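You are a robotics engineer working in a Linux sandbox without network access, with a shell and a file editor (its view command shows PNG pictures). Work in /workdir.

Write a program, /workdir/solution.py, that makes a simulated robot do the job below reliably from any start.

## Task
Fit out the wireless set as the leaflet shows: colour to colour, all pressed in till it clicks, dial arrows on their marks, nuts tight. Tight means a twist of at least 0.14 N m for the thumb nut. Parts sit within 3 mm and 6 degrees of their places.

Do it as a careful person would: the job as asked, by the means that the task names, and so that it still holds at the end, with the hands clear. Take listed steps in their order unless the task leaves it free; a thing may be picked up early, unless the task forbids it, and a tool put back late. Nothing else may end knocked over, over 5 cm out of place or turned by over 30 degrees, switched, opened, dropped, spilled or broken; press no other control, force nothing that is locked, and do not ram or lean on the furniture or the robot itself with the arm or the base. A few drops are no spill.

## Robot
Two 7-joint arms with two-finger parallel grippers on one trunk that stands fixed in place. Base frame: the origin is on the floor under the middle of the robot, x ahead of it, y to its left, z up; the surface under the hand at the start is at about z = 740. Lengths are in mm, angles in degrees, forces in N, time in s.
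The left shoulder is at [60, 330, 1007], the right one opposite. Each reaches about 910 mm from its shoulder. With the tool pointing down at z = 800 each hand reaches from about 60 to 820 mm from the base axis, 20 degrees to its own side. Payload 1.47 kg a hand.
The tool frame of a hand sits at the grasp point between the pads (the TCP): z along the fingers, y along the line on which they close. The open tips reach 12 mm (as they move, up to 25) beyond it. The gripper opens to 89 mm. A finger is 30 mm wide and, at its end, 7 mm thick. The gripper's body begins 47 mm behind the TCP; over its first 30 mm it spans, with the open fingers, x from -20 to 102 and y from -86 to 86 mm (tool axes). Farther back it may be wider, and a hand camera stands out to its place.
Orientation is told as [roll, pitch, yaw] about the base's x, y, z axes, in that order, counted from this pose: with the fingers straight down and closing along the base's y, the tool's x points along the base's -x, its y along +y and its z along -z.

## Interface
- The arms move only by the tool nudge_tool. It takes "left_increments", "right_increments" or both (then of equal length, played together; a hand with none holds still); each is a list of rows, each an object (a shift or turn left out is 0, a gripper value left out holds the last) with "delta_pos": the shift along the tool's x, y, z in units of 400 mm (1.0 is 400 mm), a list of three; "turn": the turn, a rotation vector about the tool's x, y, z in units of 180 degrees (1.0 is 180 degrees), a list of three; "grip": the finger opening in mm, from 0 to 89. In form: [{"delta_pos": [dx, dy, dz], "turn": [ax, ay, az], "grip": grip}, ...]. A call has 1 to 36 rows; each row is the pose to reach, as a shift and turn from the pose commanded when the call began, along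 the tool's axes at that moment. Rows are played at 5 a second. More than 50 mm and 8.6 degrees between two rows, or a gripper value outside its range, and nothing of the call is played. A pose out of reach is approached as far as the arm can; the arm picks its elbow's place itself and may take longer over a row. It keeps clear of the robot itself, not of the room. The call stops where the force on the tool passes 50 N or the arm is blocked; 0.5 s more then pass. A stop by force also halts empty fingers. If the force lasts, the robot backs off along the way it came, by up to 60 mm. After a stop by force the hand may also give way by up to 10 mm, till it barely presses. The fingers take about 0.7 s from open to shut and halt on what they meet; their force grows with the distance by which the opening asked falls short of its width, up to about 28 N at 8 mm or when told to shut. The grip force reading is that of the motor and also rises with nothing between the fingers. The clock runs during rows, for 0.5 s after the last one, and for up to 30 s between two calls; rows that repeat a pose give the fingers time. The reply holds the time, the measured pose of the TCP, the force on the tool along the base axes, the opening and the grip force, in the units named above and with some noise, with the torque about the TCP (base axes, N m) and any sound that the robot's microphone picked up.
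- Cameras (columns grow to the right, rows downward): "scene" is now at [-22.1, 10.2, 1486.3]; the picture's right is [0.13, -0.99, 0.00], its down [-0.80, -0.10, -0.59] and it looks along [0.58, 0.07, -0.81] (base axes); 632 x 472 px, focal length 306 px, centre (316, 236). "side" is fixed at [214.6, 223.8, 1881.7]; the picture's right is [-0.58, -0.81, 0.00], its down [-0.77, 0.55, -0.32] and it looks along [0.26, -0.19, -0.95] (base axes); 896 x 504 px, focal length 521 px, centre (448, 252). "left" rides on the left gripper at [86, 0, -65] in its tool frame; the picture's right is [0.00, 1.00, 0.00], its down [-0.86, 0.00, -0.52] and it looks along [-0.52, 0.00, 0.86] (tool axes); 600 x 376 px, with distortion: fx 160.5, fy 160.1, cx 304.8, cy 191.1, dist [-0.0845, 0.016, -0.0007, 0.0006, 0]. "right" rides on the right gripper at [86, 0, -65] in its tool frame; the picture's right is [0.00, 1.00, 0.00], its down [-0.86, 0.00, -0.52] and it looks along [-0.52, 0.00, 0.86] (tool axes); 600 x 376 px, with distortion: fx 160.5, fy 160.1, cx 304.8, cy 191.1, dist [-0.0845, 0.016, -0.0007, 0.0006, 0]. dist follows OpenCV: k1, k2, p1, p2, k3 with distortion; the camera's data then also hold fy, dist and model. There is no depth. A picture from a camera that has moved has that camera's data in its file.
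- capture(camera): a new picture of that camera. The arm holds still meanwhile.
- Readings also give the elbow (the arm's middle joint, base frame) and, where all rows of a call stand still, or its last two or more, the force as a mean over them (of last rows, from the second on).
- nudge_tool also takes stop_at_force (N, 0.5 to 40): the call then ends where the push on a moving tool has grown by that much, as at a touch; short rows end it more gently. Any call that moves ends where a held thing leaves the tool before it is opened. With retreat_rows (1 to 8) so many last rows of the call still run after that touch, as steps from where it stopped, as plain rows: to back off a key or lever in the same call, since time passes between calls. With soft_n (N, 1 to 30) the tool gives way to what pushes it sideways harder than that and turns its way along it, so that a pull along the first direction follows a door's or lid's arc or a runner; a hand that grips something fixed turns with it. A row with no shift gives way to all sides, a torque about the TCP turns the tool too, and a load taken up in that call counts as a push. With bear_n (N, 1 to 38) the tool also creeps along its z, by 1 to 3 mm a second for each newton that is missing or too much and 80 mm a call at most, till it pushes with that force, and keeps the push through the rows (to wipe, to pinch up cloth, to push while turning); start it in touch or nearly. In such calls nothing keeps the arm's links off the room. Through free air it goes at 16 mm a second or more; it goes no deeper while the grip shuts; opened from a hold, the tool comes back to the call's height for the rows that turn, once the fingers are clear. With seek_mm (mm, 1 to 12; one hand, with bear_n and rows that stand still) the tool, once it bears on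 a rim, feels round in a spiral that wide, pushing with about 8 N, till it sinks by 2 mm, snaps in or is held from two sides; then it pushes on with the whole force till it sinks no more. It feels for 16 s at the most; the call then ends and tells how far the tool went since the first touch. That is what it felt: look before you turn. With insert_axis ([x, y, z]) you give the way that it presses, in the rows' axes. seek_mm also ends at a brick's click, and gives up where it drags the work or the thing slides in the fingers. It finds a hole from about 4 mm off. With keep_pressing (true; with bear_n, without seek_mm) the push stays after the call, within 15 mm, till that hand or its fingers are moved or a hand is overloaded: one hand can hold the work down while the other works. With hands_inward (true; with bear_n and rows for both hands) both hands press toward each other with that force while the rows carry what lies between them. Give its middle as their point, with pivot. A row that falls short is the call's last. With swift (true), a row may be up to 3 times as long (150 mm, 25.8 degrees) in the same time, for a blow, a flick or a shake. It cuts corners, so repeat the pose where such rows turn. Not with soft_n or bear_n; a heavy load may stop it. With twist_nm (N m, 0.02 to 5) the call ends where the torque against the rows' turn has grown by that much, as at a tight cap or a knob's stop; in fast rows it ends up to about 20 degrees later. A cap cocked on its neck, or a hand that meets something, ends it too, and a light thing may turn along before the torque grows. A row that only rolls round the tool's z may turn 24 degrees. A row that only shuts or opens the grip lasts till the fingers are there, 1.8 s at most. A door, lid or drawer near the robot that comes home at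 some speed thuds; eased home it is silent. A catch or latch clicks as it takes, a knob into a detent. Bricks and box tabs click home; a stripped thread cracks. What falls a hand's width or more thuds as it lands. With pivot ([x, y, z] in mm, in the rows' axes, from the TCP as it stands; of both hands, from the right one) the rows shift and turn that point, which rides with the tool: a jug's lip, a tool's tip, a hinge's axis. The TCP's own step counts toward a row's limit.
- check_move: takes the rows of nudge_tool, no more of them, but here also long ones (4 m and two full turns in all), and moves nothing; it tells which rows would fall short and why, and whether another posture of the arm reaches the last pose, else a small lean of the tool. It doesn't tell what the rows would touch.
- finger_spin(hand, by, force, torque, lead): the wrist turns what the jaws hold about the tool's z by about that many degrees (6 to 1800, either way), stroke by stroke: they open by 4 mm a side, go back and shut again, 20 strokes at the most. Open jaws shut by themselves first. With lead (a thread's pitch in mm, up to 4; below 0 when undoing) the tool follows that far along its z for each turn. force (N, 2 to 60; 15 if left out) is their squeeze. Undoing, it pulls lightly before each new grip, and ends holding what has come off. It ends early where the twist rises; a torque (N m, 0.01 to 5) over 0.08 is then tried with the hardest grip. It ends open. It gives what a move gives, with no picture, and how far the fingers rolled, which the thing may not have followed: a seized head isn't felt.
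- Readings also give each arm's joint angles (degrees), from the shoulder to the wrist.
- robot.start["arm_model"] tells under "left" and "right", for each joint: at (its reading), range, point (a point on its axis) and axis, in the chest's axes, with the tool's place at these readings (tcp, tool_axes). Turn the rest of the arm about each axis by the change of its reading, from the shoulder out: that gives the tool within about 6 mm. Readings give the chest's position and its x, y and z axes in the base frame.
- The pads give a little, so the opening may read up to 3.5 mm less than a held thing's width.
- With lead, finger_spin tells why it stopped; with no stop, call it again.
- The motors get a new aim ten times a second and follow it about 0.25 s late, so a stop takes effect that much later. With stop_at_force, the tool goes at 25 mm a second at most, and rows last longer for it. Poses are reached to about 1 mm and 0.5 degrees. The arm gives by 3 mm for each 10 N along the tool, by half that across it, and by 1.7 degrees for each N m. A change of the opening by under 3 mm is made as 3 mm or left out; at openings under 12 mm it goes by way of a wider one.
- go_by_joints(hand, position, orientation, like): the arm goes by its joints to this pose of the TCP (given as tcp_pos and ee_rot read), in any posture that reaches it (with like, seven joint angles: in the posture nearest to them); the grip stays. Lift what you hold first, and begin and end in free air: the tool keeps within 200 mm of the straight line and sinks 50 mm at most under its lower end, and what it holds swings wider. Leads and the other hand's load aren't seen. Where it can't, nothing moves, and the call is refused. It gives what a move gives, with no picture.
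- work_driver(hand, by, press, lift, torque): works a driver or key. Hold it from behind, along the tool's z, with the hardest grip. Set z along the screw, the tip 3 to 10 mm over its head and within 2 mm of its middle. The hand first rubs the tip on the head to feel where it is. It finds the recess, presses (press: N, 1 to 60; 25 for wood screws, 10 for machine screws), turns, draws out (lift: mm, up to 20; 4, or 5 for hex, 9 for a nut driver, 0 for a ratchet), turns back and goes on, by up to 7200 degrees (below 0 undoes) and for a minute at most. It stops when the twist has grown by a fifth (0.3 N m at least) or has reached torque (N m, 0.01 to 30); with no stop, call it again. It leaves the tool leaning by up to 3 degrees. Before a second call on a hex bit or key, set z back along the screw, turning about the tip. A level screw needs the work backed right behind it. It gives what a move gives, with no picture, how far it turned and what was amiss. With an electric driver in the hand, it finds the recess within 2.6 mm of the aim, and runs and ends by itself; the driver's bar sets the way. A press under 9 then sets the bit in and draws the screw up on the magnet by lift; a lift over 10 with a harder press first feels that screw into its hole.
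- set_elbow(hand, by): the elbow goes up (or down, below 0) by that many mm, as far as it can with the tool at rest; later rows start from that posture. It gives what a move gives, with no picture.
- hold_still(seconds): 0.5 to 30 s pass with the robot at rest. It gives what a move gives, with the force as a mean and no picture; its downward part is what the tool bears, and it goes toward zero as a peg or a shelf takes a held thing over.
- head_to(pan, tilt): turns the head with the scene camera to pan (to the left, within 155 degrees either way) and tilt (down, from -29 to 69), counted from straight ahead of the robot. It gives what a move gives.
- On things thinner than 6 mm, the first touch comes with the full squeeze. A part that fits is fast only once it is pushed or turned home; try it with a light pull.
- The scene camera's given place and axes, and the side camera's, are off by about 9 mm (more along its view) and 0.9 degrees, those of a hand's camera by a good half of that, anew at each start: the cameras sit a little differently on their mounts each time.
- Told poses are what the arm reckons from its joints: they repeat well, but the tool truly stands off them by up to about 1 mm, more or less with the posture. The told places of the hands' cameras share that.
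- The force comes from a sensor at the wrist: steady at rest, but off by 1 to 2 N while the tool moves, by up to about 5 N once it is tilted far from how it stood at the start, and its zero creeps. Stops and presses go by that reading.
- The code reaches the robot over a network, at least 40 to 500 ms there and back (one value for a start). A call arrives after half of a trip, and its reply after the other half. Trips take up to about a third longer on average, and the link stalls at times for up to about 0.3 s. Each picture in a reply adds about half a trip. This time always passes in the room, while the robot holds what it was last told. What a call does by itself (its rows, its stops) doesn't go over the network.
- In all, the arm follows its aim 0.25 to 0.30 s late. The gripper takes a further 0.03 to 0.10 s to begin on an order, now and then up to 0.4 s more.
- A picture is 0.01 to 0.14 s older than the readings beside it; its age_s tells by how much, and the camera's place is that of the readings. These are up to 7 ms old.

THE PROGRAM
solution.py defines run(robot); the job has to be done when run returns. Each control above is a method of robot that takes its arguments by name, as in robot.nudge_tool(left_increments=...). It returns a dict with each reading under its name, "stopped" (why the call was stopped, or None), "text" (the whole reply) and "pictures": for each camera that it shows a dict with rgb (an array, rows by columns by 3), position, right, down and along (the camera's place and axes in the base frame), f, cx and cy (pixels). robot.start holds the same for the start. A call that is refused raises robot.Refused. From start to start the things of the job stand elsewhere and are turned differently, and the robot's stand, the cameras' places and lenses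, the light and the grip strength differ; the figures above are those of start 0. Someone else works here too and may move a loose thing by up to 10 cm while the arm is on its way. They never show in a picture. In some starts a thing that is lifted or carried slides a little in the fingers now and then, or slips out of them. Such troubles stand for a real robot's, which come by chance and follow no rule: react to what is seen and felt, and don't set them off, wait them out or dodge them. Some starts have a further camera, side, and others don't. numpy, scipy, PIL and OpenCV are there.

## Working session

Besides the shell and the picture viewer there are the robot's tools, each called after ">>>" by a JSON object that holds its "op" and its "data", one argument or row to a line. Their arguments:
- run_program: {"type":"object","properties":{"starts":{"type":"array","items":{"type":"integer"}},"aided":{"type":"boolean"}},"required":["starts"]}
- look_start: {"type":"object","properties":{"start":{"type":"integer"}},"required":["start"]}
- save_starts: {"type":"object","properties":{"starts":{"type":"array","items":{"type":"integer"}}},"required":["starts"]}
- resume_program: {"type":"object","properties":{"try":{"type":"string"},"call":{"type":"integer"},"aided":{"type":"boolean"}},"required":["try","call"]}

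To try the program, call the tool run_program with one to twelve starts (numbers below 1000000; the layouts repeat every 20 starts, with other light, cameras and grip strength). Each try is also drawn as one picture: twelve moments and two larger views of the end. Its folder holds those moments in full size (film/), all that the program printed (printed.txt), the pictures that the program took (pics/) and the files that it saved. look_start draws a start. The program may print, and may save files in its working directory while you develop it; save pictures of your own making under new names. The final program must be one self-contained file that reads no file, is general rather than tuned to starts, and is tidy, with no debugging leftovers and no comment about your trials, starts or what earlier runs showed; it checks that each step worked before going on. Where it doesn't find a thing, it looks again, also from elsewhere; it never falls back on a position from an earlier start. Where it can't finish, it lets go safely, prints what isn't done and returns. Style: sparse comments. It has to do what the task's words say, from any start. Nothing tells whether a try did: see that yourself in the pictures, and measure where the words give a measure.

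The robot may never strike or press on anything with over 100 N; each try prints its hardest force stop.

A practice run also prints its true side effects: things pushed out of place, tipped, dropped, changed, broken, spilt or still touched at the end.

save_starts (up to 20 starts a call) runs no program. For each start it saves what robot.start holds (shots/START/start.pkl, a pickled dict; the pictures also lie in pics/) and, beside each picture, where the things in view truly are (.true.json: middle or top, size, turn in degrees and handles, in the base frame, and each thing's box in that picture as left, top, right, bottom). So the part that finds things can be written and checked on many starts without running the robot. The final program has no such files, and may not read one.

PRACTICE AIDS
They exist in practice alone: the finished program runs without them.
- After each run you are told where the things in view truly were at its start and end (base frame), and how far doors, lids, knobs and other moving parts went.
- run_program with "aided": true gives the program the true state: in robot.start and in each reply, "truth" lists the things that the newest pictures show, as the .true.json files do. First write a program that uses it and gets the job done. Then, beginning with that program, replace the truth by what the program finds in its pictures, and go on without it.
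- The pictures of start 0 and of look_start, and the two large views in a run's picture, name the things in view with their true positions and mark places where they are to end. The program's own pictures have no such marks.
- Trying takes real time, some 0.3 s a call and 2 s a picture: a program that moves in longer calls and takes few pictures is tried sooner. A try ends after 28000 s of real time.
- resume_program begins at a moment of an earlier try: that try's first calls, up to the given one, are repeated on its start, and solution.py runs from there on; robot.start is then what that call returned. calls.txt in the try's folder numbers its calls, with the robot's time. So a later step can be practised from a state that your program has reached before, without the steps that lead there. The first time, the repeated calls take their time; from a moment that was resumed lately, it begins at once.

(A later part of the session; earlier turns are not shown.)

```bash
cd /workdir && cat src/n_job.py
```

```text
# ---------------------------------------------------------------- handling

def widest(tool, width, world, most=20):
    """The opening, up to so much over this width, that leaves the most room on both sides of each finger."""
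    openings = np.minimum(width + np.arange(4, most + 1, 1.0), 89)
    fingers = np.array([finger_spheres(opening) for opening in openings])
    tops = world.frames[:, 2, 3] + dot(np.abs(world.frames[:, 2, :3]), world.halves)
    gaps = clearance(tool, fingers, world[tops > carry(tool, fingers[0, :8, :3])[:, 2].min()])
    return openings[np.minimum(gaps, (openings - width) / 2).argmax()]


def slips(arm):
    """Holds into which the load may have slid or turned between the pads."""
    skin = carry(arm.hold, arm.load.kind.shape.skin[:, :3])
    off_pads = np.abs(skin - (0, 0, tip_reach(arm.width) - 18)) - (15, 0, 18)
    pivot = pose(pos=skin[np.argsort(np.maximum(off_pads[:, ::2], 0).sum(axis=1) - off_pads[:, 1])[:8]].mean(axis=0))
    slides = pose(pos=np.array([(0, 0, 0), (4, 0, 0), (-4, 0, 0), (0, 0, 4), (0, 0, -4), (0, 0, 9)]))
    holds = np.r_[slides, pivot @ pose(spin(Y, np.outer((-1, 1), (12, 25, 45, 70)).ravel())) @ inverse(pivot)] @ arm.hold
    return np.r_[holds, arm.hold @ pose(spin(X, np.outer((-1, 1), (20, 40)).ravel()))] if arm.load.kind.sort == "coil" else holds


def fit_hold(arm, views):
    """The held part's pose as the views show it, its match, and the match of the pose in which it is taken to be."""
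    kind, cover, starts = arm.load.kind, gripper_solids(arm.width).grown(0.5).moved(arm.tool), arm.tool @ slips(arm)
    frames = np.r_[refine(kind.shape, starts[:1], views, (2, 1.5, 1), cover, stiff(0.4, 0.5)),
                   refine(kind.shape, starts, views, (4, 3, 2, 1.5, 1), cover, stiff((2, 0.5, 2), (0.5, 4, 0.5), arm.tool[:3, :3]))]
    scores = match(kind, frames, views, cover)
    return frames[scores.argmax()], scores.max(), scores[0]


def squared(kind, hold, width):
    """The hold that shutting fingers make of one that is askew."""
    axis, pads = hold[:3, 2 if kind.round else 0], pose(pos=[0, hold[1, 3], tip_reach(width) - 8])
    hold = pads @ pose(align(axis, unit(axis * (1, 0, 1)))) @ inverse(pads) @ hold
    return shifted(hold, -hold[1, 3] * Y)


class Handler(Lookout):
    """Picks parts up, passes them from hand to hand and lays them down."""

    def near_hand(self, arm, part):
        """What the fingers have to keep clear of, the part aside."""
        other = arm.other
        return self.planner.world(part).near(part.frame[:3, 3], 350) + (gripper_solids(other.width).moved(other.tool) if other.load else Solids())

    def close_on(self, part, grip, views=()):
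        """Bring the open fingers about the part and shut them; the views are the other hand's, if that holds it."""
        arm, kind = grip.arm, part.kind
        tool, world = part.frame @ grip.frame, self.near_hand(arm, part)
        opening = widest(tool, grip.width, world)
        away = way_out(arm, tool, opening, world + part.solids)
        self.go(arm, shifted(tool, away), tool)
        view, cover = arm.capture(), world.grown(-0.7).near(tool[:3, 3], 200)
        if view.shows(carry(part.frame, kind.shape.hull), cover).mean() > 0.4 and not part.socketed:
            frame = refine(kind.shape, part.frame[None], [view, *views], (3, 2, 1.5), cover, stiff(1.0, 1.0) if views else stiff((1.5, 1.5, 0.3), 0.5))
            if not views and part.troubles < 3 and match(kind, frame, [view], cover)[0] < 0.45 * min(part.score, kind.sure):
                raise Trouble(f"the {kind.name} has moved")
            shift = frame[0, :3, 3] - part.frame[:3, 3]
            tool = shifted(tool, shift * min(1, 3 / np.linalg.norm(shift + 1e-6)))
        arm.move(shifted(tool, away), shifted(tool, away / 2), grip=opening, step=12)
        arm.nudge(tool, stop_at_force=7, step=4)
        blocked = np.linalg.norm(arm.tool[:3, 3] - tool[:3, 3]) > 3
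        if not blocked:
            arm.grip(0)
        if blocked or not (6 if grip.askew else grip.width - 4.5) < arm.width < grip.width + 3:
            arm.grip(opening)
            arm.move(shifted(tool, away))
            raise Trouble(f"the {kind.name} was not caught")
        arm.load, arm.grasp, part.socketed = part, grip, False
        arm.hold = squared(kind, inverse(grip.frame), arm.width) if grip.askew else inverse(grip.frame)

    def check_load(self, arm):
        if arm.load and (arm.width < 4 or "left the tool" in (arm.stopped or "")):
            part, arm.load = arm.load, None
            if not arm.other.load:
                part.fall()
            raise Trouble(f"the {part.kind.name} slipped out")
        if arm.load and not arm.grasp.askew and arm.width < arm.grasp.width - 7:
            arm.grasp.askew = True
            raise Trouble(f"the {arm.load.kind.name} has shifted in the fingers")

    def pick_up(self, part, grip):
        arm = grip.arm
        part.missed.append(part.frame @ grip.frame)
        self.use(arm)
        self.close_on(part, grip)
        part.missed = []
        start = arm.aim
        arm.move(shifted(start, 12 * Z), step=4)
        arm.move(shifted(start, 55 * Z), step=20)
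        self.check_load(arm)

    def middle(self):
        return np.array([self.room.near + 130, np.clip(self.room.case[1, 3], 0, 60), 990])

    def show_hold(self, arm):
        """Hold the load out for the other hand's camera, and correct the hold where the pictures plainly call for it."""
        part, kind = arm.load, arm.load.kind
        tools = pose(spin(Z, np.arange(0, 360, 30)) @ arm.tool[:3, :3], self.middle())
        self.go(arm, tools[arm.reach(tools, self.world(arm), arm.q)[0].argmin()])
        self.check_load(arm)
        views = self.look(part.frame[:3, 3], kind.size, 2, wanted=[0.3 * Z - arm.side * Y], downs=(5, 25, 45), distances=(110, 145, 190))
        self.park(arm.other)
        frame, best, kept = fit_hold(arm, views + [arm.capture()])
        if views and best > max(0.7 * kind.sure, 1.15 * kept):
            arm.hold, part.frame = inverse(arm.tool) @ frame, frame
        if views and best > 0.9 * kind.sure and arm.grasp.askew:
            arm.grasp.askew, arm.grasp.width = False, arm.width + 1

    def study_hold(self, arm):
        """Check how the part sits in the fingers; gives the case's frame as this hand sees it."""
        self.check_load(arm)
        part, kind, views = arm.load, arm.load.kind, [arm.capture()]
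        case = self.follow_case(views) if CASE.moved(self.room.case).distance(part.frame[:3, 3]) < 100 else self.room.case
        if np.linalg.norm(carry(case @ inverse(self.room.case), part.frame[None, :3, 3]) - part.frame[:3, 3]) > 6:
            self.move_case(case)
            raise Trouble("the set has moved")
        frame, best, kept = fit_hold(arm, views)
        moved = np.abs(untwist(inverse(part.frame) @ frame))
        if best < 0.4 * kind.sure or (best > 1.2 * kept and (moved[:3].max() > 4.5 or moved[3:].max() > 10)):
            with suppress(Trouble):
                self.show_hold(arm)
            if not arm.load:
                raise Trouble(f"the {kind.name} slipped out")
        elif kind.name == "dial":
            frame, plainness = best_spin(kind, part.frame, views, self.cover(part), 25)
            arm.hold = inverse(arm.tool) @ frame if plainness > 0.33 else arm.hold
        return case

    def let_go(self, arm):
        part, arm.load = arm.load, None
        world = self.near_hand(arm, part)
        opening = widest(arm.tool, arm.grasp.width, world, 14)
        arm.grip(opening)
        start, away = arm.tool, way_out(arm, arm.tool, opening, world + part.solids, 50)
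        arm.nudge(shifted(arm.aim, away / 5), step=5)
        arm.move(shifted(start, away))

    def hand_over(self, giver, grip):
        part, taker, world = giver.load, grip.arm, self.planner.world()
        frames = pose(Rotation.random(1500, 0).as_matrix(), self.middle() + self.planner.dice.uniform(-55, 55, (1500, 3)))
        tools = [frames @ inverse(giver.hold), frames @ grip.frame]
        facing = sum(arm.side * tool[:, 1, 2] + np.maximum(tool[:, 2, 2], 0) for arm, tool in zip((giver, taker), tools))
        facing[np.minimum(*(clearance(tool, BODY, world + TRUNK) for tool in tools)) < 45] = np.inf
        best = np.argsort(facing)[:250]
        first, second = (arm.reach(tool[best], world, arm.q, cling=0.5)[0] for arm, tool in zip((giver, taker), tools))
        cost = first + second + frames[best, 2, 3] / 100 + facing[best]
        if np.isinf(cost.min()):
            raise Trouble("the hands can't meet")
        self.go(giver, tools[0][best[cost.argmin()]])
        self.study_hold(giver)
        self.close_on(part, grip, [giver.capture()])
        self.let_go(giver)
        self.check_load(taker)
        self.park(giver)

    def over(self, arms, tools, width, height, world):
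        """Bring one of the arms to so high above the handiest of these tool poses; gives the arm and that pose's index."""
        path = shifted(tools[:, None], np.outer(np.linspace(0, height, 4), Z))
        gaps = np.minimum(clearance(path, finger_spheres(width), world), clearance(path, BODY, world) / 2).min(axis=1)
        risk = np.where(gaps > -1, np.maximum(5 - gaps, 0) ** 2 / 3 + (angle_between(tools[:, :3, 2], -Z) / 60) ** 2, np.inf)
        costs = risk + [sum(arm.reach(path[:, k], world, arm.q)[0] for k in (0, -1)) / 2 for arm in arms]
        for flat in np.argsort(costs, axis=None)[:min(4, np.isfinite(costs).sum())]:
            arm, pick = arms[flat // len(tools)], flat % len(tools)
            self.check_load(arm)
            with suppress(Trouble):
                self.use(arm)
                self.go(arm, path[pick, -1], tools[pick])
                return arm, pick
        raise Trouble("there is no room for the hand")

    def hover(self, arm, targets, height):
        """Carry the part to so high above the handiest of these poses and check on it; gives that pose as this hand sees it."""
        case = None
        for _ in range(2):
            tools = targets @ inverse(arm.hold)
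            pick = self.over([arm], tools, arm.width + 4, height + 15, self.planner.world())[1]
            arm.move(shifted(tools[pick], height * Z))
            case = self.study_hold(arm) if case is None else case
            if np.abs(untwist(inverse(shifted(targets[pick], height * Z)) @ arm.tool @ arm.hold)).max() < 8:
                break
        return case @ inverse(self.room.case) @ targets[pick]

    def lay_down(self, arm, targets):
        part, height = arm.load, 40 if arm.grasp.askew else 18
        target = self.hover(arm, targets, height)
        tool = target @ inverse(arm.hold)
        arm.move(shifted(tool, height * Z))
        arm.nudge(shifted(tool, 6 * Z), stop_at_force=4, step=4)
        if not arm.stopped:
            arm.touch(12, 3)
        self.check_load(arm)
        self.let_go(arm)
        part.frame = target
        if arm.grasp.askew:
            part.fall()

    def get_rid_of(self, arm):
        """Lay the load down in the open: as it rests if that can be done, else in any way."""
        part, world = arm.load, self.planner.world()
        rests = [tilt for tilt in part.kind.rests if tilt != 46]
        for tilts, count in ((rests, 2), (rests, 8), ((60, 120), 4), ((30, 150), 4), ((0, 180), 8)):
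            places = [rest @ part.kind.grasps.copies for tilt in tilts
                      for rest in self.planner.resting_places(part, tilt, part.frame[:3, 3], world, count)]
            arm.grasp.askew |= tilts is not rests
            with suppress(Trouble):
                if places:
                    self.lay_down(arm, np.concatenate(places))
            if not arm.load:
                return
        for _ in range(3):
            arm.nudge(shifted(arm.aim, -100 * Z), stop_at_force=4, step=4)
            if arm.stopped:
                break
        self.let_go(arm)
        part.fall()

    def recover(self):
        """Put down whatever is held, and look for whatever fell."""
        for arm in self.arms:
            with suppress(Trouble):
                self.check_load(arm)
            with suppress(Trouble):
                if arm.load and arm.other.load:
                    self.let_go(arm)
                if arm.load:
                    arm.nudge(shifted(arm.aim, 25 * Z), step=6)
                    self.check_load(arm)
                    self.show_hold(arm)
            with suppress(Trouble):
                if arm.load:
                    self.get_rid_of(arm)
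        for part in self.parts:
            if part.fell_at is not None:
                place, part.fell_at = part.fell_at, None
                self.seek_near(part, place)


# ---------------------------------------------------------------- the job

class Fitter(Handler):
    """Brings the parts into their seats and makes them fast."""

    def feel_in(self, arm, seat, home, trial):
        """Feel round for the seat with the held part; gives whether it entered."""
        tool = home @ inverse(arm.hold)
        arm.move(shifted(tool, (seat.entry + 3) * Z), step=6)
        arm.bear(12 if seat.snaps else 10, 3 + min(trial, 2))
        self.check_load(arm)
        off = (arm.tool - tool)[:3, 3]
        return -6 < off[2] < seat.snug and np.linalg.norm(off[:2]) < 3.8 + 0.6 * trial

    def key_in(self, arm, seat, home):
        """Lower the held valve at several places till its base enters, then press at several turns till its key does; gives whether both did."""
        def height():
            self.check_load(arm)
            return arm.load.frame[2, 3] - home[2, 3]

        def lift(above, turn):
            tool = shifted(home @ pose(spin(Z, turn), place) @ inverse(arm.hold), above * Z)
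            arm.move(shifted(arm.tool, (above - height()) * Z), tool, step=5)

        for place in np.r_[[0 * Z], circle(6) * 2.3]:
            lift(seat.entry + 6, 0)
            arm.touch(seat.entry + 11, 5)
            if height() < 15.5:
                break
        if not 1.5 < height() < 15.5:
            return False
        clicks, heights = arm.clicks, {}
        for turn in (0, 6, -6, 12, -12, 18, -18):
            if heights:
                lift(13, turn)
            arm.push(22, 16)
            heights[turn], place = height(), (inverse(home) @ arm.load.frame)[:3, 3] * (1, 1, 0)
            best = min(heights, key=heights.get)
            if arm.clicks > clicks:
                return True
            if 0.5 < heights[best] < min(max(heights.values()) - 2.3, seat.snug):
                if best != turn:
                    lift(13, best)
                    arm.push(22, 16)
                return True
        return False

    def insert(self, arm, seat, targets):
        """Bring the held part into its seat and push; gives whether it clicked."""
        kind, clicks = seat.kind, arm.clicks
        slides = (0, 1.6, -1.6, 0, 0) if kind.name == "cartridge" else (0, 0, 0)
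        for trial, slide in enumerate(slides):
            if trial and not slide:
                self.show_hold(arm)
            if not slide:
                target = self.hover(arm, targets, seat.entry + 12)
            home = target @ pose(pos=slide * Z)
            arm.move(shifted(home @ inverse(arm.hold), (seat.entry + 12) * Z), step=6)
            entered = self.key_in(arm, seat, home) if kind.sort == "valve" else self.feel_in(arm, seat, home, trial)
            if entered and seat.snaps and arm.clicks == clicks:
                sunk = arm.push(42)
                self.check_load(arm)
                entered = kind.name != "cartridge" or sunk > 7 or trial + 1 == len(slides)
            if entered or arm.clicks > clicks:
                return arm.clicks > clicks
            arm.move(shifted(arm.tool, (seat.entry + 12 + home[2, 3] - arm.load.frame[2, 3]) * Z), step=6)
        raise Trouble(f"the {kind.name} did not go in")

    def stand_over(self, place, width, part, leans=(0,)):
        """Bring the handier hand, pointing down at this opening, above the place; gives the arm and its pose with the tips there."""
        rots = (spin(Z, np.arange(0, 360, 15))[:, None] @ spin(Y, np.array(leans)) @ TOOL_DOWN).reshape(-1, 3, 3)
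        tools = pose(rots, place - tip_reach(width) * rots[:, :, 2])
        arm, pick = self.over(self.arms, tools, width, 50, self.planner.ground(part) + self.room.walls())
        arm.move(arm.aim, shifted(tools[pick], 30 * Z), grip=width, step=5)
        return arm, tools[pick]

    def press_home(self, part):
        """Press on the part's top with shut fingers; gives whether it clicked."""
        top = np.r_[part.frame[:2, 3], carry(part.frame, part.kind.shape.hull)[:, 2].max()]
        try:
            arm, tool = self.stand_over(top, 0, part)
        except Trouble:
            arm, tool = self.stand_over(top, 0, part, (-24, -12, 12, 24))
        clicks = arm.clicks
        arm.move(shifted(tool, 8 * Z))
        arm.touch(18)
        if arm.stopped and arm.clicks == clicks:
            arm.push(44)
        arm.move(shifted(tool, 40 * Z))
        return arm.clicks > clicks

    def tighten(self, part):
        """Spin the nut down its stud; gives whether it came tight."""
        arm, tool = self.stand_over(part.frame[:3, 3] - 3 * Z, 32, part)
        arm.nudge(tool, stop_at_force=8, step=5)
        for _ in range(4):
            arm.call("finger_spin", hand=arm.hand, by=1800, torque=0.2, lead=0.8)
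            if arm.stopped:
                break
        tight, arm.aim = "torque" in (arm.stopped or ""), arm.tool
        arm.move(shifted(arm.aim, 45 * Z))
        return tight

    def height_in(self, part, seat):
        """How far close pictures show the part above its place in the seat; None if it is not in the seat."""
        kind, home = part.kind, self.room.case @ seat.frame
        if part.socketed:
            return part.frame[2, 3] - home[2, 3]
        if kind.round and abs(home[2, 2]) > 0.99:
            home = home @ pose(spin(Z, angle_about(Z, home[:3, 0], part.frame[:3, 0])))
        views = self.look(home[:3, 3], kind.size, 2, without=[part], downs=(35, 52))
        views = [corrected(view, self.follow_case([view]), self.room.case) for view in views]
        cover = self.planner.ground(part).grown(-0.7).near(home[:3, 3], 200)
        frames = refine(kind.shape, shifted(home, np.outer(np.arange(0, seat.snug + 3, 2), Z)), views, (3, 2, 1.5), cover, stiff((0.5, 0.5, 2), 1.5))
        scores = match(kind, frames, views, cover)
        part.frame, part.score = frames[scores.argmax()], scores.max()
        off = part.frame[:3, 3] - home[:3, 3]
        return off[2] if part.score > 0.75 * kind.sure and np.linalg.norm(off[:2]) < 2.5 and off[2] < seat.snug + 3 else None

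    def make_fast(self, part, seat):
        """Press or screw a part that stands in its seat home; gives whether it is home."""
        for tries in range(3):
            height = self.height_in(part, seat)
            if height is None or part.kind.name == "link":
                return height is not None
            if part.kind.name == "nut":
                if self.tighten(part) and (self.height_in(part, seat) or 0) < 2.5:
                    return True
            elif tries == 2:
                return height < 1.5 and part.score > part.kind.sure
            elif self.press_home(part):
                return True
        return False

    def set_arrow(self, part, seat):
        """Turn a seated dial till its arrow is on the mark; gives whether it is."""
        home = self.room.case @ seat.frame
        for tries in range(3):
            views = self.look(home[:3, 3], 25, 2, without=[part], downs=(52, 70))
            part.frame, plainness = best_spin(part.kind, home, views, self.cover(part))
            error = angle_about(Z, part.frame[:3, 0], home[:3, 0])
            if abs(error) < 2.5 + tries or tries == 2 or plainness < 0.3:
                return abs(error) < 5.5 and plainness >= 0.3
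            arm, tool = self.stand_over(home[:3, 3] - 3 * Z, 46, part)
            arm.nudge(tool, stop_at_force=8, step=5)
            arm.grip(0)
            arm.nudge(arm.aim @ pose(spin(Z, -error)), twist_nm=0.6, step=2)
            arm.grip(46)
            arm.move(shifted(arm.tool, 45 * Z))

    def bring(self, part, move):
        arm, seat = move.grips[-1].arm, move.seat
        self.pick_up(part, move.grips[0])
        if len(move.grips) > 1:
            self.hand_over(move.grips[0].arm, move.grips[1])
        if not seat:
            return self.lay_down(arm, move.target @ (part.kind.grasps.copies if abs(move.target[2, 2]) > 0.99 else pose()[None]))
        clicked = self.insert(arm, seat, move.target[None] if part.kind.keyed else move.target @ part.kind.grasps.copies)
        part.seat = seat if clicked else None
        if part.kind.sort == "valve" and not clicked:
            part.socketed, part.frame = True, shifted(self.room.case @ seat.frame, 4 * Z)
        self.let_go(arm)
        if not (clicked or self.make_fast(part, seat)):
            raise Trouble(f"the {part.kind.name} is not fast")
        part.seat, part.frame = seat, self.room.case @ seat.frame

    def advance(self, part, seat):
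        """One more move toward filling the seat."""
        views = self.inspect(part)
        move = self.planner.route(part, seat, not part.kind.keyed or self.find_key(part, views))
        for neighbour in self.planner.in_the_way(part) if move.cost > 14 else ():
            if np.isfinite(self.planner.put_aside(neighbour, part.frame[:3, 3]).cost):
                self.inspect(neighbour)
                part, move = neighbour, self.planner.put_aside(neighbour, part.frame[:3, 3])
                break
        taking = self.planner.takings(part).min() if np.isfinite(move.cost) else np.inf
        cost, grip = self.planner.snatch(part) if taking > 7 else (np.inf, None)
        if cost + 5 < taking:
            self.pick_up(part, grip)
            return self.recover()
        if np.isinf(move.cost):
            raise Trouble(f"the {part.kind.name} can't be taken")
        self.bring(part, move)

    def fill(self, seat):
        """Fill the seat, trying again after each trouble."""
        for _ in range(10):
            part = next((part for part in self.parts if part.seat is seat), None) or self.locate(seat.kind)
            if part is None:
                return
            try:
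                if not part.seat:
                    self.advance(part, seat)
                if part.seat:
                    seat.done = part.kind.name != "dial" or self.set_arrow(part, seat)
                    return
            except Trouble:
                part.troubles += 1
                with suppress(Trouble):
                    self.recover()
                if part.troubles % 3 == 0 and self.sweeps < MOST_SWEEPS:
                    if part.frame is not None and not part.seat and part.score < part.kind.sure:
                        self.ghosts.append(Part(part.kind, part.frame))
                        part.frame = None
                    self.review()

    def fit_out(self, seats):
        self.survey()
        for seat in seats:
            self.fill(seat)
        for seat in seats:
            if not any(part.seat is seat for part in self.parts):
                self.fill(seat)
        for arm in self.arms:
            self.park(arm)


def run(robot):
    seats = leaflet()
    try:
        Fitter(robot).fit_out(seats)
    except Trouble as trouble:
        print("Gave up:", trouble)
    for seat in seats:
        if not seat.done:
            print("Not done:", seat.kind.name)
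```

```bash
cd /workdir && cat src/j_arm.py src/k_grasp.py
```

```text
# ---------------------------------------------------------------- the arms

CAMERA = pose(np.array([[0, 1, 0], [-0.8551, 0, -0.5184], [-0.5184, 0, 0.8551]]).T, [86, 0, -65])
BODY = np.array([(x, y, -63, 17) for x in (-6, 6) for y in (-33, 0, 33)]
                + [(0, -20, -105, 33), (0, 20, -105, 33), (0, 0, -145, 46), (0, 0, -200, 47), (0, 0, -255, 50), (92, 0, -74, 19), (62, 0, -105, 18)], float)
LIMB = np.array([np.eye(7)[a] * (1 - share) + np.eye(7)[b] * share
                 for a, b, share in ((4, 3, 0), (4, 3, 0.25), (4, 3, 0.5), (4, 3, 0.75), (4, 3, 1), (2, 0, 0.1), (2, 0, 0.5))])
LIMB_RADII = np.array([70, 62, 62, 62, 68, 62, 62.0])
TRUNK = post(75, 700, 1070, 60, 330) + post(75, 700, 1070, 60, -330) + post(60, 700, 1560, -30, 0) + box((-300, 160), (-700, 700), (0, 745))


def finger_spheres(width):
    """Centres and radii of spheres that fill both fingers; the first eight are the tips' corners."""
    finger = [(x, y, 0, 0) for x in (-15, 15) for y in (0, 7)] + [(x, 3.5, 3.5, 3.5) for x in (-11.5, -4, 4, 11.5)]
    finger += [(x, 4.5, back, 4.5) for x in (-10.5, 0, 10.5) for back in (12, 22, 33)]
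    finger += [(x, 8.5, back, 8.5) for x in (-5, 5) for back in (48, 61)] + [(0, 19, 62, 10), (0, 31, 72, 11)]
    return np.array([(x, side * (width / 2 + y), tip_reach(width) - back, r) for x, y, back, r in finger for side in (-1, 1)])


FINGERS = np.array([finger_spheres(width) for width in range(90)])


def clearance(frames, spheres, world):
    return np.min(world.distance(carry(frames, spheres[..., :3])) - spheres[..., 3], axis=-1)


def balls(centres, radii):
    return Solids(pose(pos=centres), np.outer(radii, (0.95, 0.95, 0.9)), np.ones(len(radii)))


class Arm:
    def __init__(self, robot, hand, state):
        self.robot, self.hand, self.state, self.camera = robot, hand, state, Camera()
        self.kin = Kinematics(robot.start["arm_model"][hand], pose(np.array(state["chest axes"]).T, state["chest position"]))
        self.side = np.sign(self.kin.shoulder[1])
        self.aim, self.stopped, self.trail = self.tool, None, [self.q] * 8
        self.load, self.hold, self.grasp, self.other = None, None, None, None

    @property
    def tool(self):
        return pose(from_angles(self.state[f"{self.hand}_ee_rot"]), self.state[f"{self.hand}_tcp_pos"])

    @property
    def q(self):
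        return np.array(self.state[f"{self.hand}_joint angles"], float)

    @property
    def width(self):
        return self.state[f"{self.hand}_grip_width"]

    @property
    def force(self):
        return np.array(self.state[f"{self.hand}_contact_force"])

    @property
    def clicks(self):
        return self.state["clicks"]

    def call(self, control, **arguments):
        try:
            reply = getattr(self.robot, control)(**arguments)
        except self.robot.Refused as refusal:
            raise Trouble(f"{control} was refused: {refusal}") from None
        self.state.update({key: value for key, value in reply.items() if key.startswith(HANDS)})
        self.listen(reply)
        self.stopped = reply["stopped"]
        if self.load:
            self.load.frame = self.tool @ self.hold

    def listen(self, reply):
        self.state["clicks"] += any(line.startswith("heard") and ("snap" in line or "click" in line) for line in reply["text"].splitlines())

    def capture(self):
        reply = self.robot.capture(camera=self.hand)
        self.listen(reply)
        return View(self.camera, reply["pictures"][self.hand], self.tool, self.width)

    def rows(self, targets, grip=None, step=30.0):
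        """Rows that lead from the commanded pose through the targets."""
        frames = [self.aim]
        for target in targets:
            start, way = frames[-1], untwist(inverse(frames[-1]) @ target)
            count = int(max(1, np.ceil(np.linalg.norm(way[:3]) / step), np.ceil(np.linalg.norm(way[3:]) / min(8, step))))
            frames += [between(start, target, (k + 1) / count) for k in range(count)]
        if len(frames) > 37:
            return self.rows(targets, grip, step * 1.1)
        ways = [untwist(inverse(self.aim) @ frame) for frame in frames[1:]]
        extra = {} if grip is None else {"grip": float(np.clip(grip, 0, 89))}
        return [{"delta_pos": (way[:3] / 400).tolist(), "turn": (way[3:] / 180).tolist(), **extra} for way in ways]

    def arrive(self, target):
        miss = untwist(inverse(target) @ self.tool)
        there = not self.stopped and np.linalg.norm(miss[:3]) < 1.6 and np.linalg.norm(miss[3:]) < 1
        self.aim = target if there else self.tool
        return there

    def nudge(self, *targets, grip=None, step=30.0, **options):
        """Move in straight lines; gives whether the tool got there."""
        self.call("nudge_tool", **{f"{self.hand}_increments": self.rows(targets, grip, step)}, **options)
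        return self.arrive(targets[-1])

    def move(self, *targets, grip=None, step=10.0):
        """Move through free air, and make up for a miss."""
        if not (self.nudge(*targets, grip=grip, step=step) or self.stopped):
            self.nudge(targets[-1], step=step)
        if self.stopped:
            raise Trouble(f"the {self.hand} hand was stopped: {self.stopped}")

    def bear(self, force, seek):
        """Feel downward for a hole and push into it."""
        down = (-self.aim[2, :3]).tolist()
        self.call("nudge_tool", **{f"{self.hand}_increments": self.rows([self.aim] * 3)}, bear_n=force, seek_mm=seek, insert_axis=down)
        self.aim = self.tool

    def touch(self, depth, force=4):
        """Go down slowly, by so much at most, till something is felt."""
        self.nudge(shifted(self.aim, -depth * Z), stop_at_force=force, step=1.3)

    def push(self, force, depth=12.0):
        """Press down in steps till it clicks, steering against the arm's sideways give; gives how far the tool sank."""
        start, zero, clicks = self.tool, self.force, self.clicks
        target = shifted(self.aim, -5 * Z)
        for _ in range(14):
            self.nudge(target, target, step=2.5)
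            self.aim = self.tool if self.stopped else target
            load, sunk = self.force - zero, start[2, 3] - self.tool[2, 3]
            here = shifted(start, -sunk * Z)
            if self.stopped or self.clicks > clicks or load[2] > force - 1.5 or sunk > depth:
                break
            lead = untwist(inverse(self.tool) @ shifted(target, 0.3 * load * (1, 1, 0)))
            target = here @ twist(lead * min(load[2] + 8, force) / load[2]) if load[2] > 4 else shifted(target, -4 * Z)
        stopped = self.stopped
        self.nudge(here, step=5)
        self.stopped = self.stopped or stopped
        return sunk

    def grip(self, width):
        self.call("nudge_tool", **{f"{self.hand}_increments": [{"grip": float(np.clip(width, 0, 89))}]})

    def spheres(self):
        load = [] if self.load is None else [np.pad(carry(self.hold, self.load.kind.shape.skin[::5, :3]), ((0, 0), (0, 1)), constant_values=3)]
        return np.concatenate([finger_spheres(self.width)[np.r_[0:8, 34:46]], BODY] + load)

    def solids(self):
        limb = balls(LIMB @ self.kin.forward(self.q)[1], LIMB_RADII)
        hand = (gripper_solids(self.width) + balls(BODY[6:, :3], BODY[6:, 3])).moved(self.tool)
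        return limb + hand + (self.load.solids if self.load else Solids())

    def limb_clearance(self, places, world):
        return np.min((world + TRUNK).distance(LIMB[:5] @ places) - LIMB_RADII[:5], axis=-1)

    def reach(self, tools, world, near=None, step=10.0, cling=1.0, spare=4.0):
        """For each tool pose the cost of its best posture (infinite without one), and that posture."""
        costs, best = np.full(len(tools), np.inf), np.zeros((len(tools), 7))
        index, q, slack = self.kin.postures(tools, step) if len(tools) else ([], None, None)
        if not len(index):
            return costs, best
        places, room = self.kin.forward(q)[1], np.minimum(q - self.kin.low, self.kin.high - q)
        cost = (np.sum((np.maximum(25 - room, 0) / 12) ** 2, axis=1) + (np.maximum(30 - slack, 0) / 16) ** 2 + (np.maximum(slack - 390, 0) / 45) ** 2
                + (np.maximum(20 - np.abs(q[:, 5]), 0) / 12) ** 2 + (np.maximum(1300 - places[:, 3, 2], 0) / 170) ** 2
                + (np.maximum(8 - np.abs(q[:, 1]), 0) / 8) ** 2 + (q[:, 2] / 80) ** 2 + np.abs(q[:, 4]) / 200)
        if near is not None:
            cost += cling * (np.max(np.abs(q - near), axis=1) / 100 + np.sum(np.abs(q - near)[:, :6], axis=1) / 300)
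        order = np.lexsort((cost, index))
        order = order[(np.arange(len(order)) - np.searchsorted(index[order], index[order]) < 6) & (slack[order] > spare) & (room[order].min(axis=1) > 6)]
        order = order[self.limb_clearance(places[order], world[(world.halves.max(axis=1) > 50) | (world.frames[:, 2, 3] > 920)]) > 8][::-1]
        costs[index[order]], best[index[order]] = cost[order], q[order]
        return costs, best

    def room_at(self, q, world):
        """The tool's places in these postures, and how far the arm keeps from things and from itself."""
        tools, places = self.kin.forward(q)
        spheres = self.spheres()
        points = carry(tools, spheres[:, :3])
        own = np.linalg.norm(points[:, :, None] - (LIMB[3:] @ places)[:, None], axis=-1) - LIMB_RADII[3:]
        hand = np.minimum((world + TRUNK).distance(points), own.min(axis=-1) + 20) - spheres[:, 3]
        return tools[:, :3, 3], np.minimum(hand.min(axis=-1), self.limb_clearance(places, world))

    def way_cost(self, a, b, world, bounds):
        """What it costs to turn the joints evenly from a to b: more for passing near things, infinite for coming too near."""
        turn = np.abs(b - a).max()
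        points, gap = self.room_at(np.linspace(a, b, int(turn / 4) + 3), world)
        gone = np.linspace(0, 1, len(gap)) * (np.linalg.norm(points[-1] - points[0]) + turn)
        need, wish = (np.minimum(most, np.minimum(gap[0] + rate * gone, gap[-1] + rate * gone[::-1]) - 3) for most, rate in ((16, 0.1), (45, 0.25)))
        outside = 0 if bounds is None else np.sum(~bounds(points) & (np.minimum(gone, gone[::-1]) > 70))
        return turn + 40 + np.maximum(wish - gap, 0).sum() + 30 * outside if np.all(gap >= need) else np.inf

    def stations(self, start, goal, world, spare):
        """Postures by which a way may pass: above its ends, high over the table, where the arm came by, and so many at random."""
        dice, found = np.random.default_rng(spare), []
        for q, tool in zip((start, goal), self.kin.forward([start, goal])[0]):
            inward = unit((np.array([480, self.side * 100, 0]) - tool[:3, 3]) * (1, 1, 0))
            lifts = shifted(tool, np.array([(up * Z + aside * inward) for up in (0, 50, 110, 190, 280) for aside in (0, 60, 140)])[1:])
            found += [self.reach(lifts, world, q, 4.0, 3.0)]
        high = pose(spin(Z, np.arange(0, 360, 45))[:, None] @ TOOL_DOWN, [(430, self.side * y, 1080) for y in (0, 180, 360)])
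        found += [self.reach(high.reshape(-1, 4, 4), world, (start + goal) / 2)]
        anywhere = np.linspace(start, goal, spare) + dice.normal(0, 25, (spare, 7))
        anywhere = anywhere[(self.kin.margin(anywhere) > 8) & np.all(self.kin.forward(anywhere)[0][:, (0, 2), 3] > (230, 900), axis=1)]
        postures = np.concatenate([q[np.isfinite(cost)] for cost, q in found] + [anywhere, self.trail[-8:]])
        points, gap = self.room_at(postures, world)
        return postures[(gap > np.where(np.arange(len(gap))[::-1] < 8, 12, 20)) & (points[:, 2] < 1250)]

    def find_way(self, goal, world, bounds):
        """The postures along the cheapest clear way to the goal; a stretch is checked only once a way needs it."""
        start = self.q
        if self.way_cost(start, goal, world, bounds) < np.abs(goal - start).max() + 80:
            return [goal]
        for spare in (0, 400):
            nodes = [start, goal, *self.stations(start, goal, world, spare)]
            costs, known = np.abs(np.array(nodes)[:, None] - nodes).max(axis=-1) + 40, set()
            while len(known) < 200 + spare:
                before, way = dijkstra(costs, indices=1, return_predecessors=True)[1], [0]
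                while way[-1] not in (1, -9999):
                    way.append(before[way[-1]])
                if way[-1] != 1:
                    break
                unknown = [pair for pair in zip(way, way[1:]) if pair not in known]
                if not unknown:
                    return [nodes[k] for k in way[1:]]
                for a, b in sorted(unknown, key=min):
                    costs[a, b] = costs[b, a] = self.way_cost(nodes[a], nodes[b], world, bounds)
                    known.add((a, b))
                    if np.isinf(costs[a, b]):
                        break
        raise Trouble("no clear way")

    def astray(self, q):
        """Whether the arm is far from this posture; the first and third joints may stand in for each other."""
        off = self.q - q
        return np.abs(np.r_[off[[1, 3, 4, 5, 6]], off[0] + off[2], off[0] / 3]).max() > 15

    def swing(self, q, tool):
        """Go by the joints, in stages short enough to keep near straight lines."""
        path, turn = self.kin.forward(np.linspace(self.q, q, 11))[0], np.abs(q - self.q).max()
        points = path[:, :3, 3]
        bulge = np.linalg.norm(points - np.linspace(points[0], points[-1], 11), axis=1).max()
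        if bulge < 140 and points[:, 2].min() > points[[0, -1], 2].min() - 30:
            with suppress(Trouble):
                self.call("go_by_joints", hand=self.hand, position=tool[:3, 3].tolist(), orientation=to_angles(tool[:3, :3]), like=q.tolist())
                return self.arrive(tool)
        if turn < 30:
            before, after = self.room_at(np.array([self.q, q]), self.other.solids())[1]
            if after < min(before, 70):
                raise Trouble("the arms would come too close")
            return self.nudge(*path[2:-1:2], tool, step=20, stop_at_force=8)
        half = (self.q + q) / 2
        self.swing(half, path[5])
        if not (self.stopped or self.astray(half)):
            self.swing(q, tool)

    def travel(self, q, tool, world, bounds, stages):
        """Follow a clear way of at most so many stages to the tool pose, planning anew where the arm strays from it."""
        for _ in range(3):
            way = self.find_way(q, world, bounds)
            if len(way) > stages:
                raise Trouble("the way is too winding")
            for via in way:
                self.trail.append(self.q)
                force, target = self.force, tool if via is q else self.kin.forward(via)[0]
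                self.swing(via, target)
                if np.linalg.norm(self.force - force) > 8 and np.linalg.norm((self.tool - target)[:3, 3]) > 3 and not self.stopped:
                    self.nudge(shifted(self.aim, 20 * unit(self.force - force)), step=5)
                    self.stopped = "it met something"
                if self.stopped:
                    raise Trouble(f"the {self.hand} arm was stopped: {self.stopped}")
                if self.astray(via):
                    break
            if np.abs(untwist(inverse(tool) @ self.tool)).max() < 5:
                return
        raise Trouble(f"the {self.hand} arm did not get there")


# ---------------------------------------------------------------- grasps

def stretch_of(low, high):
    """Contact points along a part's axis, and the length that each stands for."""
    count = max(3, round((high - low) / 2))
    return np.outer(low + (np.arange(count) + 0.5) / count * (high - low), Z), (high - low) / count


def annulus(inner, outer, step):
    points = level_grid(pose(), outer, outer, 0, step).reshape(-1, 3)
    radii = np.linalg.norm(points, axis=1)
    return points[(radii >= inner) & (radii <= outer)][:, (0, 2, 1)], step ** 2 / 8


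def grips_of(name):
    """Where the pads can take a part: the turn that brings y onto the closing line, the width, the contact, and a cost."""
    across, endwise, sideways = np.eye(3), spin(X, 90), spin(Z, 90)
    if name == "link":
        return [(across, 16, (np.array([(x, 0, z) for x in range(-44, 45, 4) for z in (-1.5, 0, 1.5)]), 1.6), 0)]
    if name.endswith("coil"):
        radius, (line, length) = COIL_RADII[name.split()[0]], stretch_of(-9, 9)
        return [(sideways, 19, annulus(15, radius - 1, 4), 0)] + [(spin(X, turn), 2 * radius, (line[:, ::-1], length), 0.8 + abs(turn) / 40)
                                                                  for turn in (0, -22, 22, -44, 44)]
    if name.endswith("valve"):
        widest = 31 if name.startswith("orange") else 20
        return [(across, 43.5, (stretch_of(widest - 5, widest + 5)[0], 2.8), 0), (across, 26, stretch_of(-47, -21), 3)]
    if name.endswith("plug"):
        return [(across, 14, stretch_of(-7, 17), 0), (endwise, 37.7, annulus(0, 3, 1.5), 2)]
    return {"nut": [(across, 21.7, stretch_of(-3.3, 7.5), 0), (across, 14, stretch_of(-7.5, -3.3), 0), (endwise, 15, annulus(2.5, 7, 2), 1)],
            "cartridge": [(across, 12.2, stretch_of(-27, 27), 0)],
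            "knob": [(across, 24, stretch_of(-11.3, 10.6), 0), (endwise, 22.8, annulus(3, 11, 3), 1)],
            "dial": [(across, 34.4, stretch_of(-7, 10.3), 0), (across, 61.6, (stretch_of(-11.3, -9.8)[0], 1.5), 2)]}[name]


def grip_risk(tools, fingers, world, place):
    """What it costs that the hand comes near things in these poses; over 50 where it would touch them."""
    close = world.near(place, 135)
    flat = (np.abs(close.frames[:, 2, 2]) > 0.999) & (close.halves[:, 0] > 50) & (close.frames[:, 2, 3] + close.halves[:, 2] < place[2])
    low, near, body = clearance(tools, fingers[:, :16], close[flat]), np.zeros(len(tools)), np.zeros(len(tools))
    up = low > -3
    low[up] = clearance(tools[up], fingers[up], close[flat])
    near[up] = np.minimum(clearance(tools[up], fingers[up], close[~flat]), 4 + low[up])
    body[up] = clearance(tools[up], BODY, (world + TRUNK).near(place, 330))
    touch = np.maximum(0.7 - np.minimum(low, near), 0) + np.maximum(3 - body, 0)
    return np.maximum(2 - low, 0) / 2 + (np.maximum(5 - near, 0) / 3) ** 2 + (np.maximum(15 - body, 0) / 10) ** 2 + 50 * (touch > 0) + 8 * touch


def pad_cost(across, deep, length):
    """For contact points so far across and behind the finger tips: how much of each the pads cover, and what that grip costs."""
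    contact = np.clip(np.minimum(15 - np.abs(across), np.minimum(deep, 37 - deep)), 0, 5) / 5 * length
    total = contact.sum(axis=-1) + 1e-6
    return contact, 1.5 * np.log(np.maximum(1, 14 / total)) + np.abs(dot(contact, across)) / total / 20


class Grasps:
    """The tool poses in which a kind of part can be held, in the part's frame; each stands for all its copies about z."""
    GAP = 3.0

    def __init__(self, kind):
        self.copies = pose(spin(Z, np.arange(0, 360, 15 if kind.round else 180)))
        grips, rows = grips_of(kind.name), []
        for way, ((turn, width, (points, length), extra), lean) in enumerate(itertools.product(grips, range(0, 360, 15))):
            rot, fingers, found = spin(Y, lean) @ TOOL_DOWN, finger_spheres(width), []
            across, deep = points @ rot[:, 0], points @ rot[:, 2]
            middle = points.mean(axis=0) * (width != 37.7) @ rot[:, 0]
            for aside, depth in itertools.product(np.arange(-40, 41, 4), (2.5, 3.5, 5, 7, 9, 12, 16, 21, 28)):
                contact, cost = pad_cost(across - middle - aside, deep.min() + depth - deep, length)
                if contact.sum() > 0.9:
                    origin = rot @ (middle + aside, 0, deep.min() + depth - tip_reach(width))
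                    centre = turn @ (contact @ points) / contact.sum()
                    cost += extra + np.linalg.norm(centre) / 50 + abs(depth - 16) / 100
                    found.append((cost, pose(turn @ rot, turn @ origin), width, way, centre, depth))
            gaps_left = clearance(np.array([row[1] for row in found]), np.r_[fingers, BODY[:6]], kind.shape.solids) if found else []
            found = sorted((row for row, gap in zip(found, gaps_left) if gap > -0.7), key=lambda row: row[0])
            firsts = np.unique([row[5] for row in found], return_index=True)[1]
            rows += [row[:5] for k, row in enumerate(found) if k in firsts or k % (1 + len(found) // 22) == 0]
        self.cost, self.frames, self.width, self.way, self.centre = (np.array(column) for column in zip(*rows))
        self.fingers = np.array([np.r_[finger_spheres(width)[:8], finger_spheres(width + 2 * self.GAP)] for width in self.width])
        self.leaders = np.unique(self.way, return_index=True)[1]
        self.way = np.searchsorted(self.way[self.leaders], self.way)

    def frame(self, index):
        copy, k = np.divmod(index, len(self.frames))
        return self.copies[copy] @ self.frames[k]

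    def judge(self, frame, world, arms, steepest=95.0, ease=60.0):
        """The cost of each grasp [arm, copy, grasp] with the part at this frame, tilts costing more the less the ease."""
        tools = (frame @ self.copies)[:, None] @ self.frames[self.leaders]
        tilt, place = angle_between(tools[..., :3, 2], -Z), frame[:3, 3]
        world, ways = world.near(place, 700), np.full((len(arms),) + tilt.shape, np.inf)
        free = tilt <= steepest
        free[free] = clearance(tools[free], BODY, (world + TRUNK).near(place, 330)) > -15
        for k, arm in enumerate(arms):
            ways[k][free] = arm.reach(shifted(tools[free], 45 * Z), world, spare=12)[0] + (tilt[free] / ease) ** 2
        cost = ways[:, :, self.way] + self.cost
        copy, k = np.nonzero(np.isfinite(cost).any(axis=0))
        risk = grip_risk((frame @ self.copies)[copy] @ self.frames[k], self.fingers[k], world, place)
        cost[:, copy, k] += np.where(risk < 50, risk, np.inf)
        return cost

    def apart(self, first, second):
        """How far two grippers keep from each other when they hold the part by these grasps."""
        relative = inverse(self.frame(first)) @ self.frame(second)
        first, second = np.broadcast_arrays(first % len(self.frames), second % len(self.frames))
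        gap = np.full(len(relative), -1.0)
        for width in np.unique(self.width[first]):
            pick = (self.width[first] == width) & (relative[:, 2, 2] < 0.3)
            hand = gripper_solids(width) + gripper_solids(width + 10)[1:] + balls(BODY[6:, :3], BODY[6:, 3])
            gap[pick] = clearance(relative[pick], self.fingers[second[pick], :24], hand[:9])
            pick &= gap > 1.5
            gap[pick] = np.minimum(clearance(relative[pick], self.fingers[second[pick]], hand), clearance(relative[pick], BODY, hand) / 3)
        return gap

    def hand_over(self, taking, giving, dice):
        """The cheapest pair of grasps, out of these two tables of costs, in which two hands can hold the part at once."""
        options = []
        for table in (taking, giving):
            ranks = (table + dice.uniform(0, 0.3, table.shape)).argsort(axis=0).argsort(axis=0)
            options.append(np.flatnonzero(np.isfinite(table) & (ranks < 4)))
        if not (len(options[0]) and len(options[1])):
            return np.inf, None, None
        first, second = (dice.choice(option, 6000) for option in options)
        for sweep in range(5):
            gap = self.apart(first, second)
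            cost = np.where(gap > 1.8, taking.flat[first] + giving.flat[second] + (np.maximum(6 - gap, 0) / 3) ** 2, np.inf)
            best = cost.min(), first[cost.argmin()], second[cost.argmin()]
            if np.isinf(best[0]):
                break
            first, second = np.broadcast_arrays(*((options[0], best[2]) if sweep % 2 else (best[1], options[1])))
        return best
```

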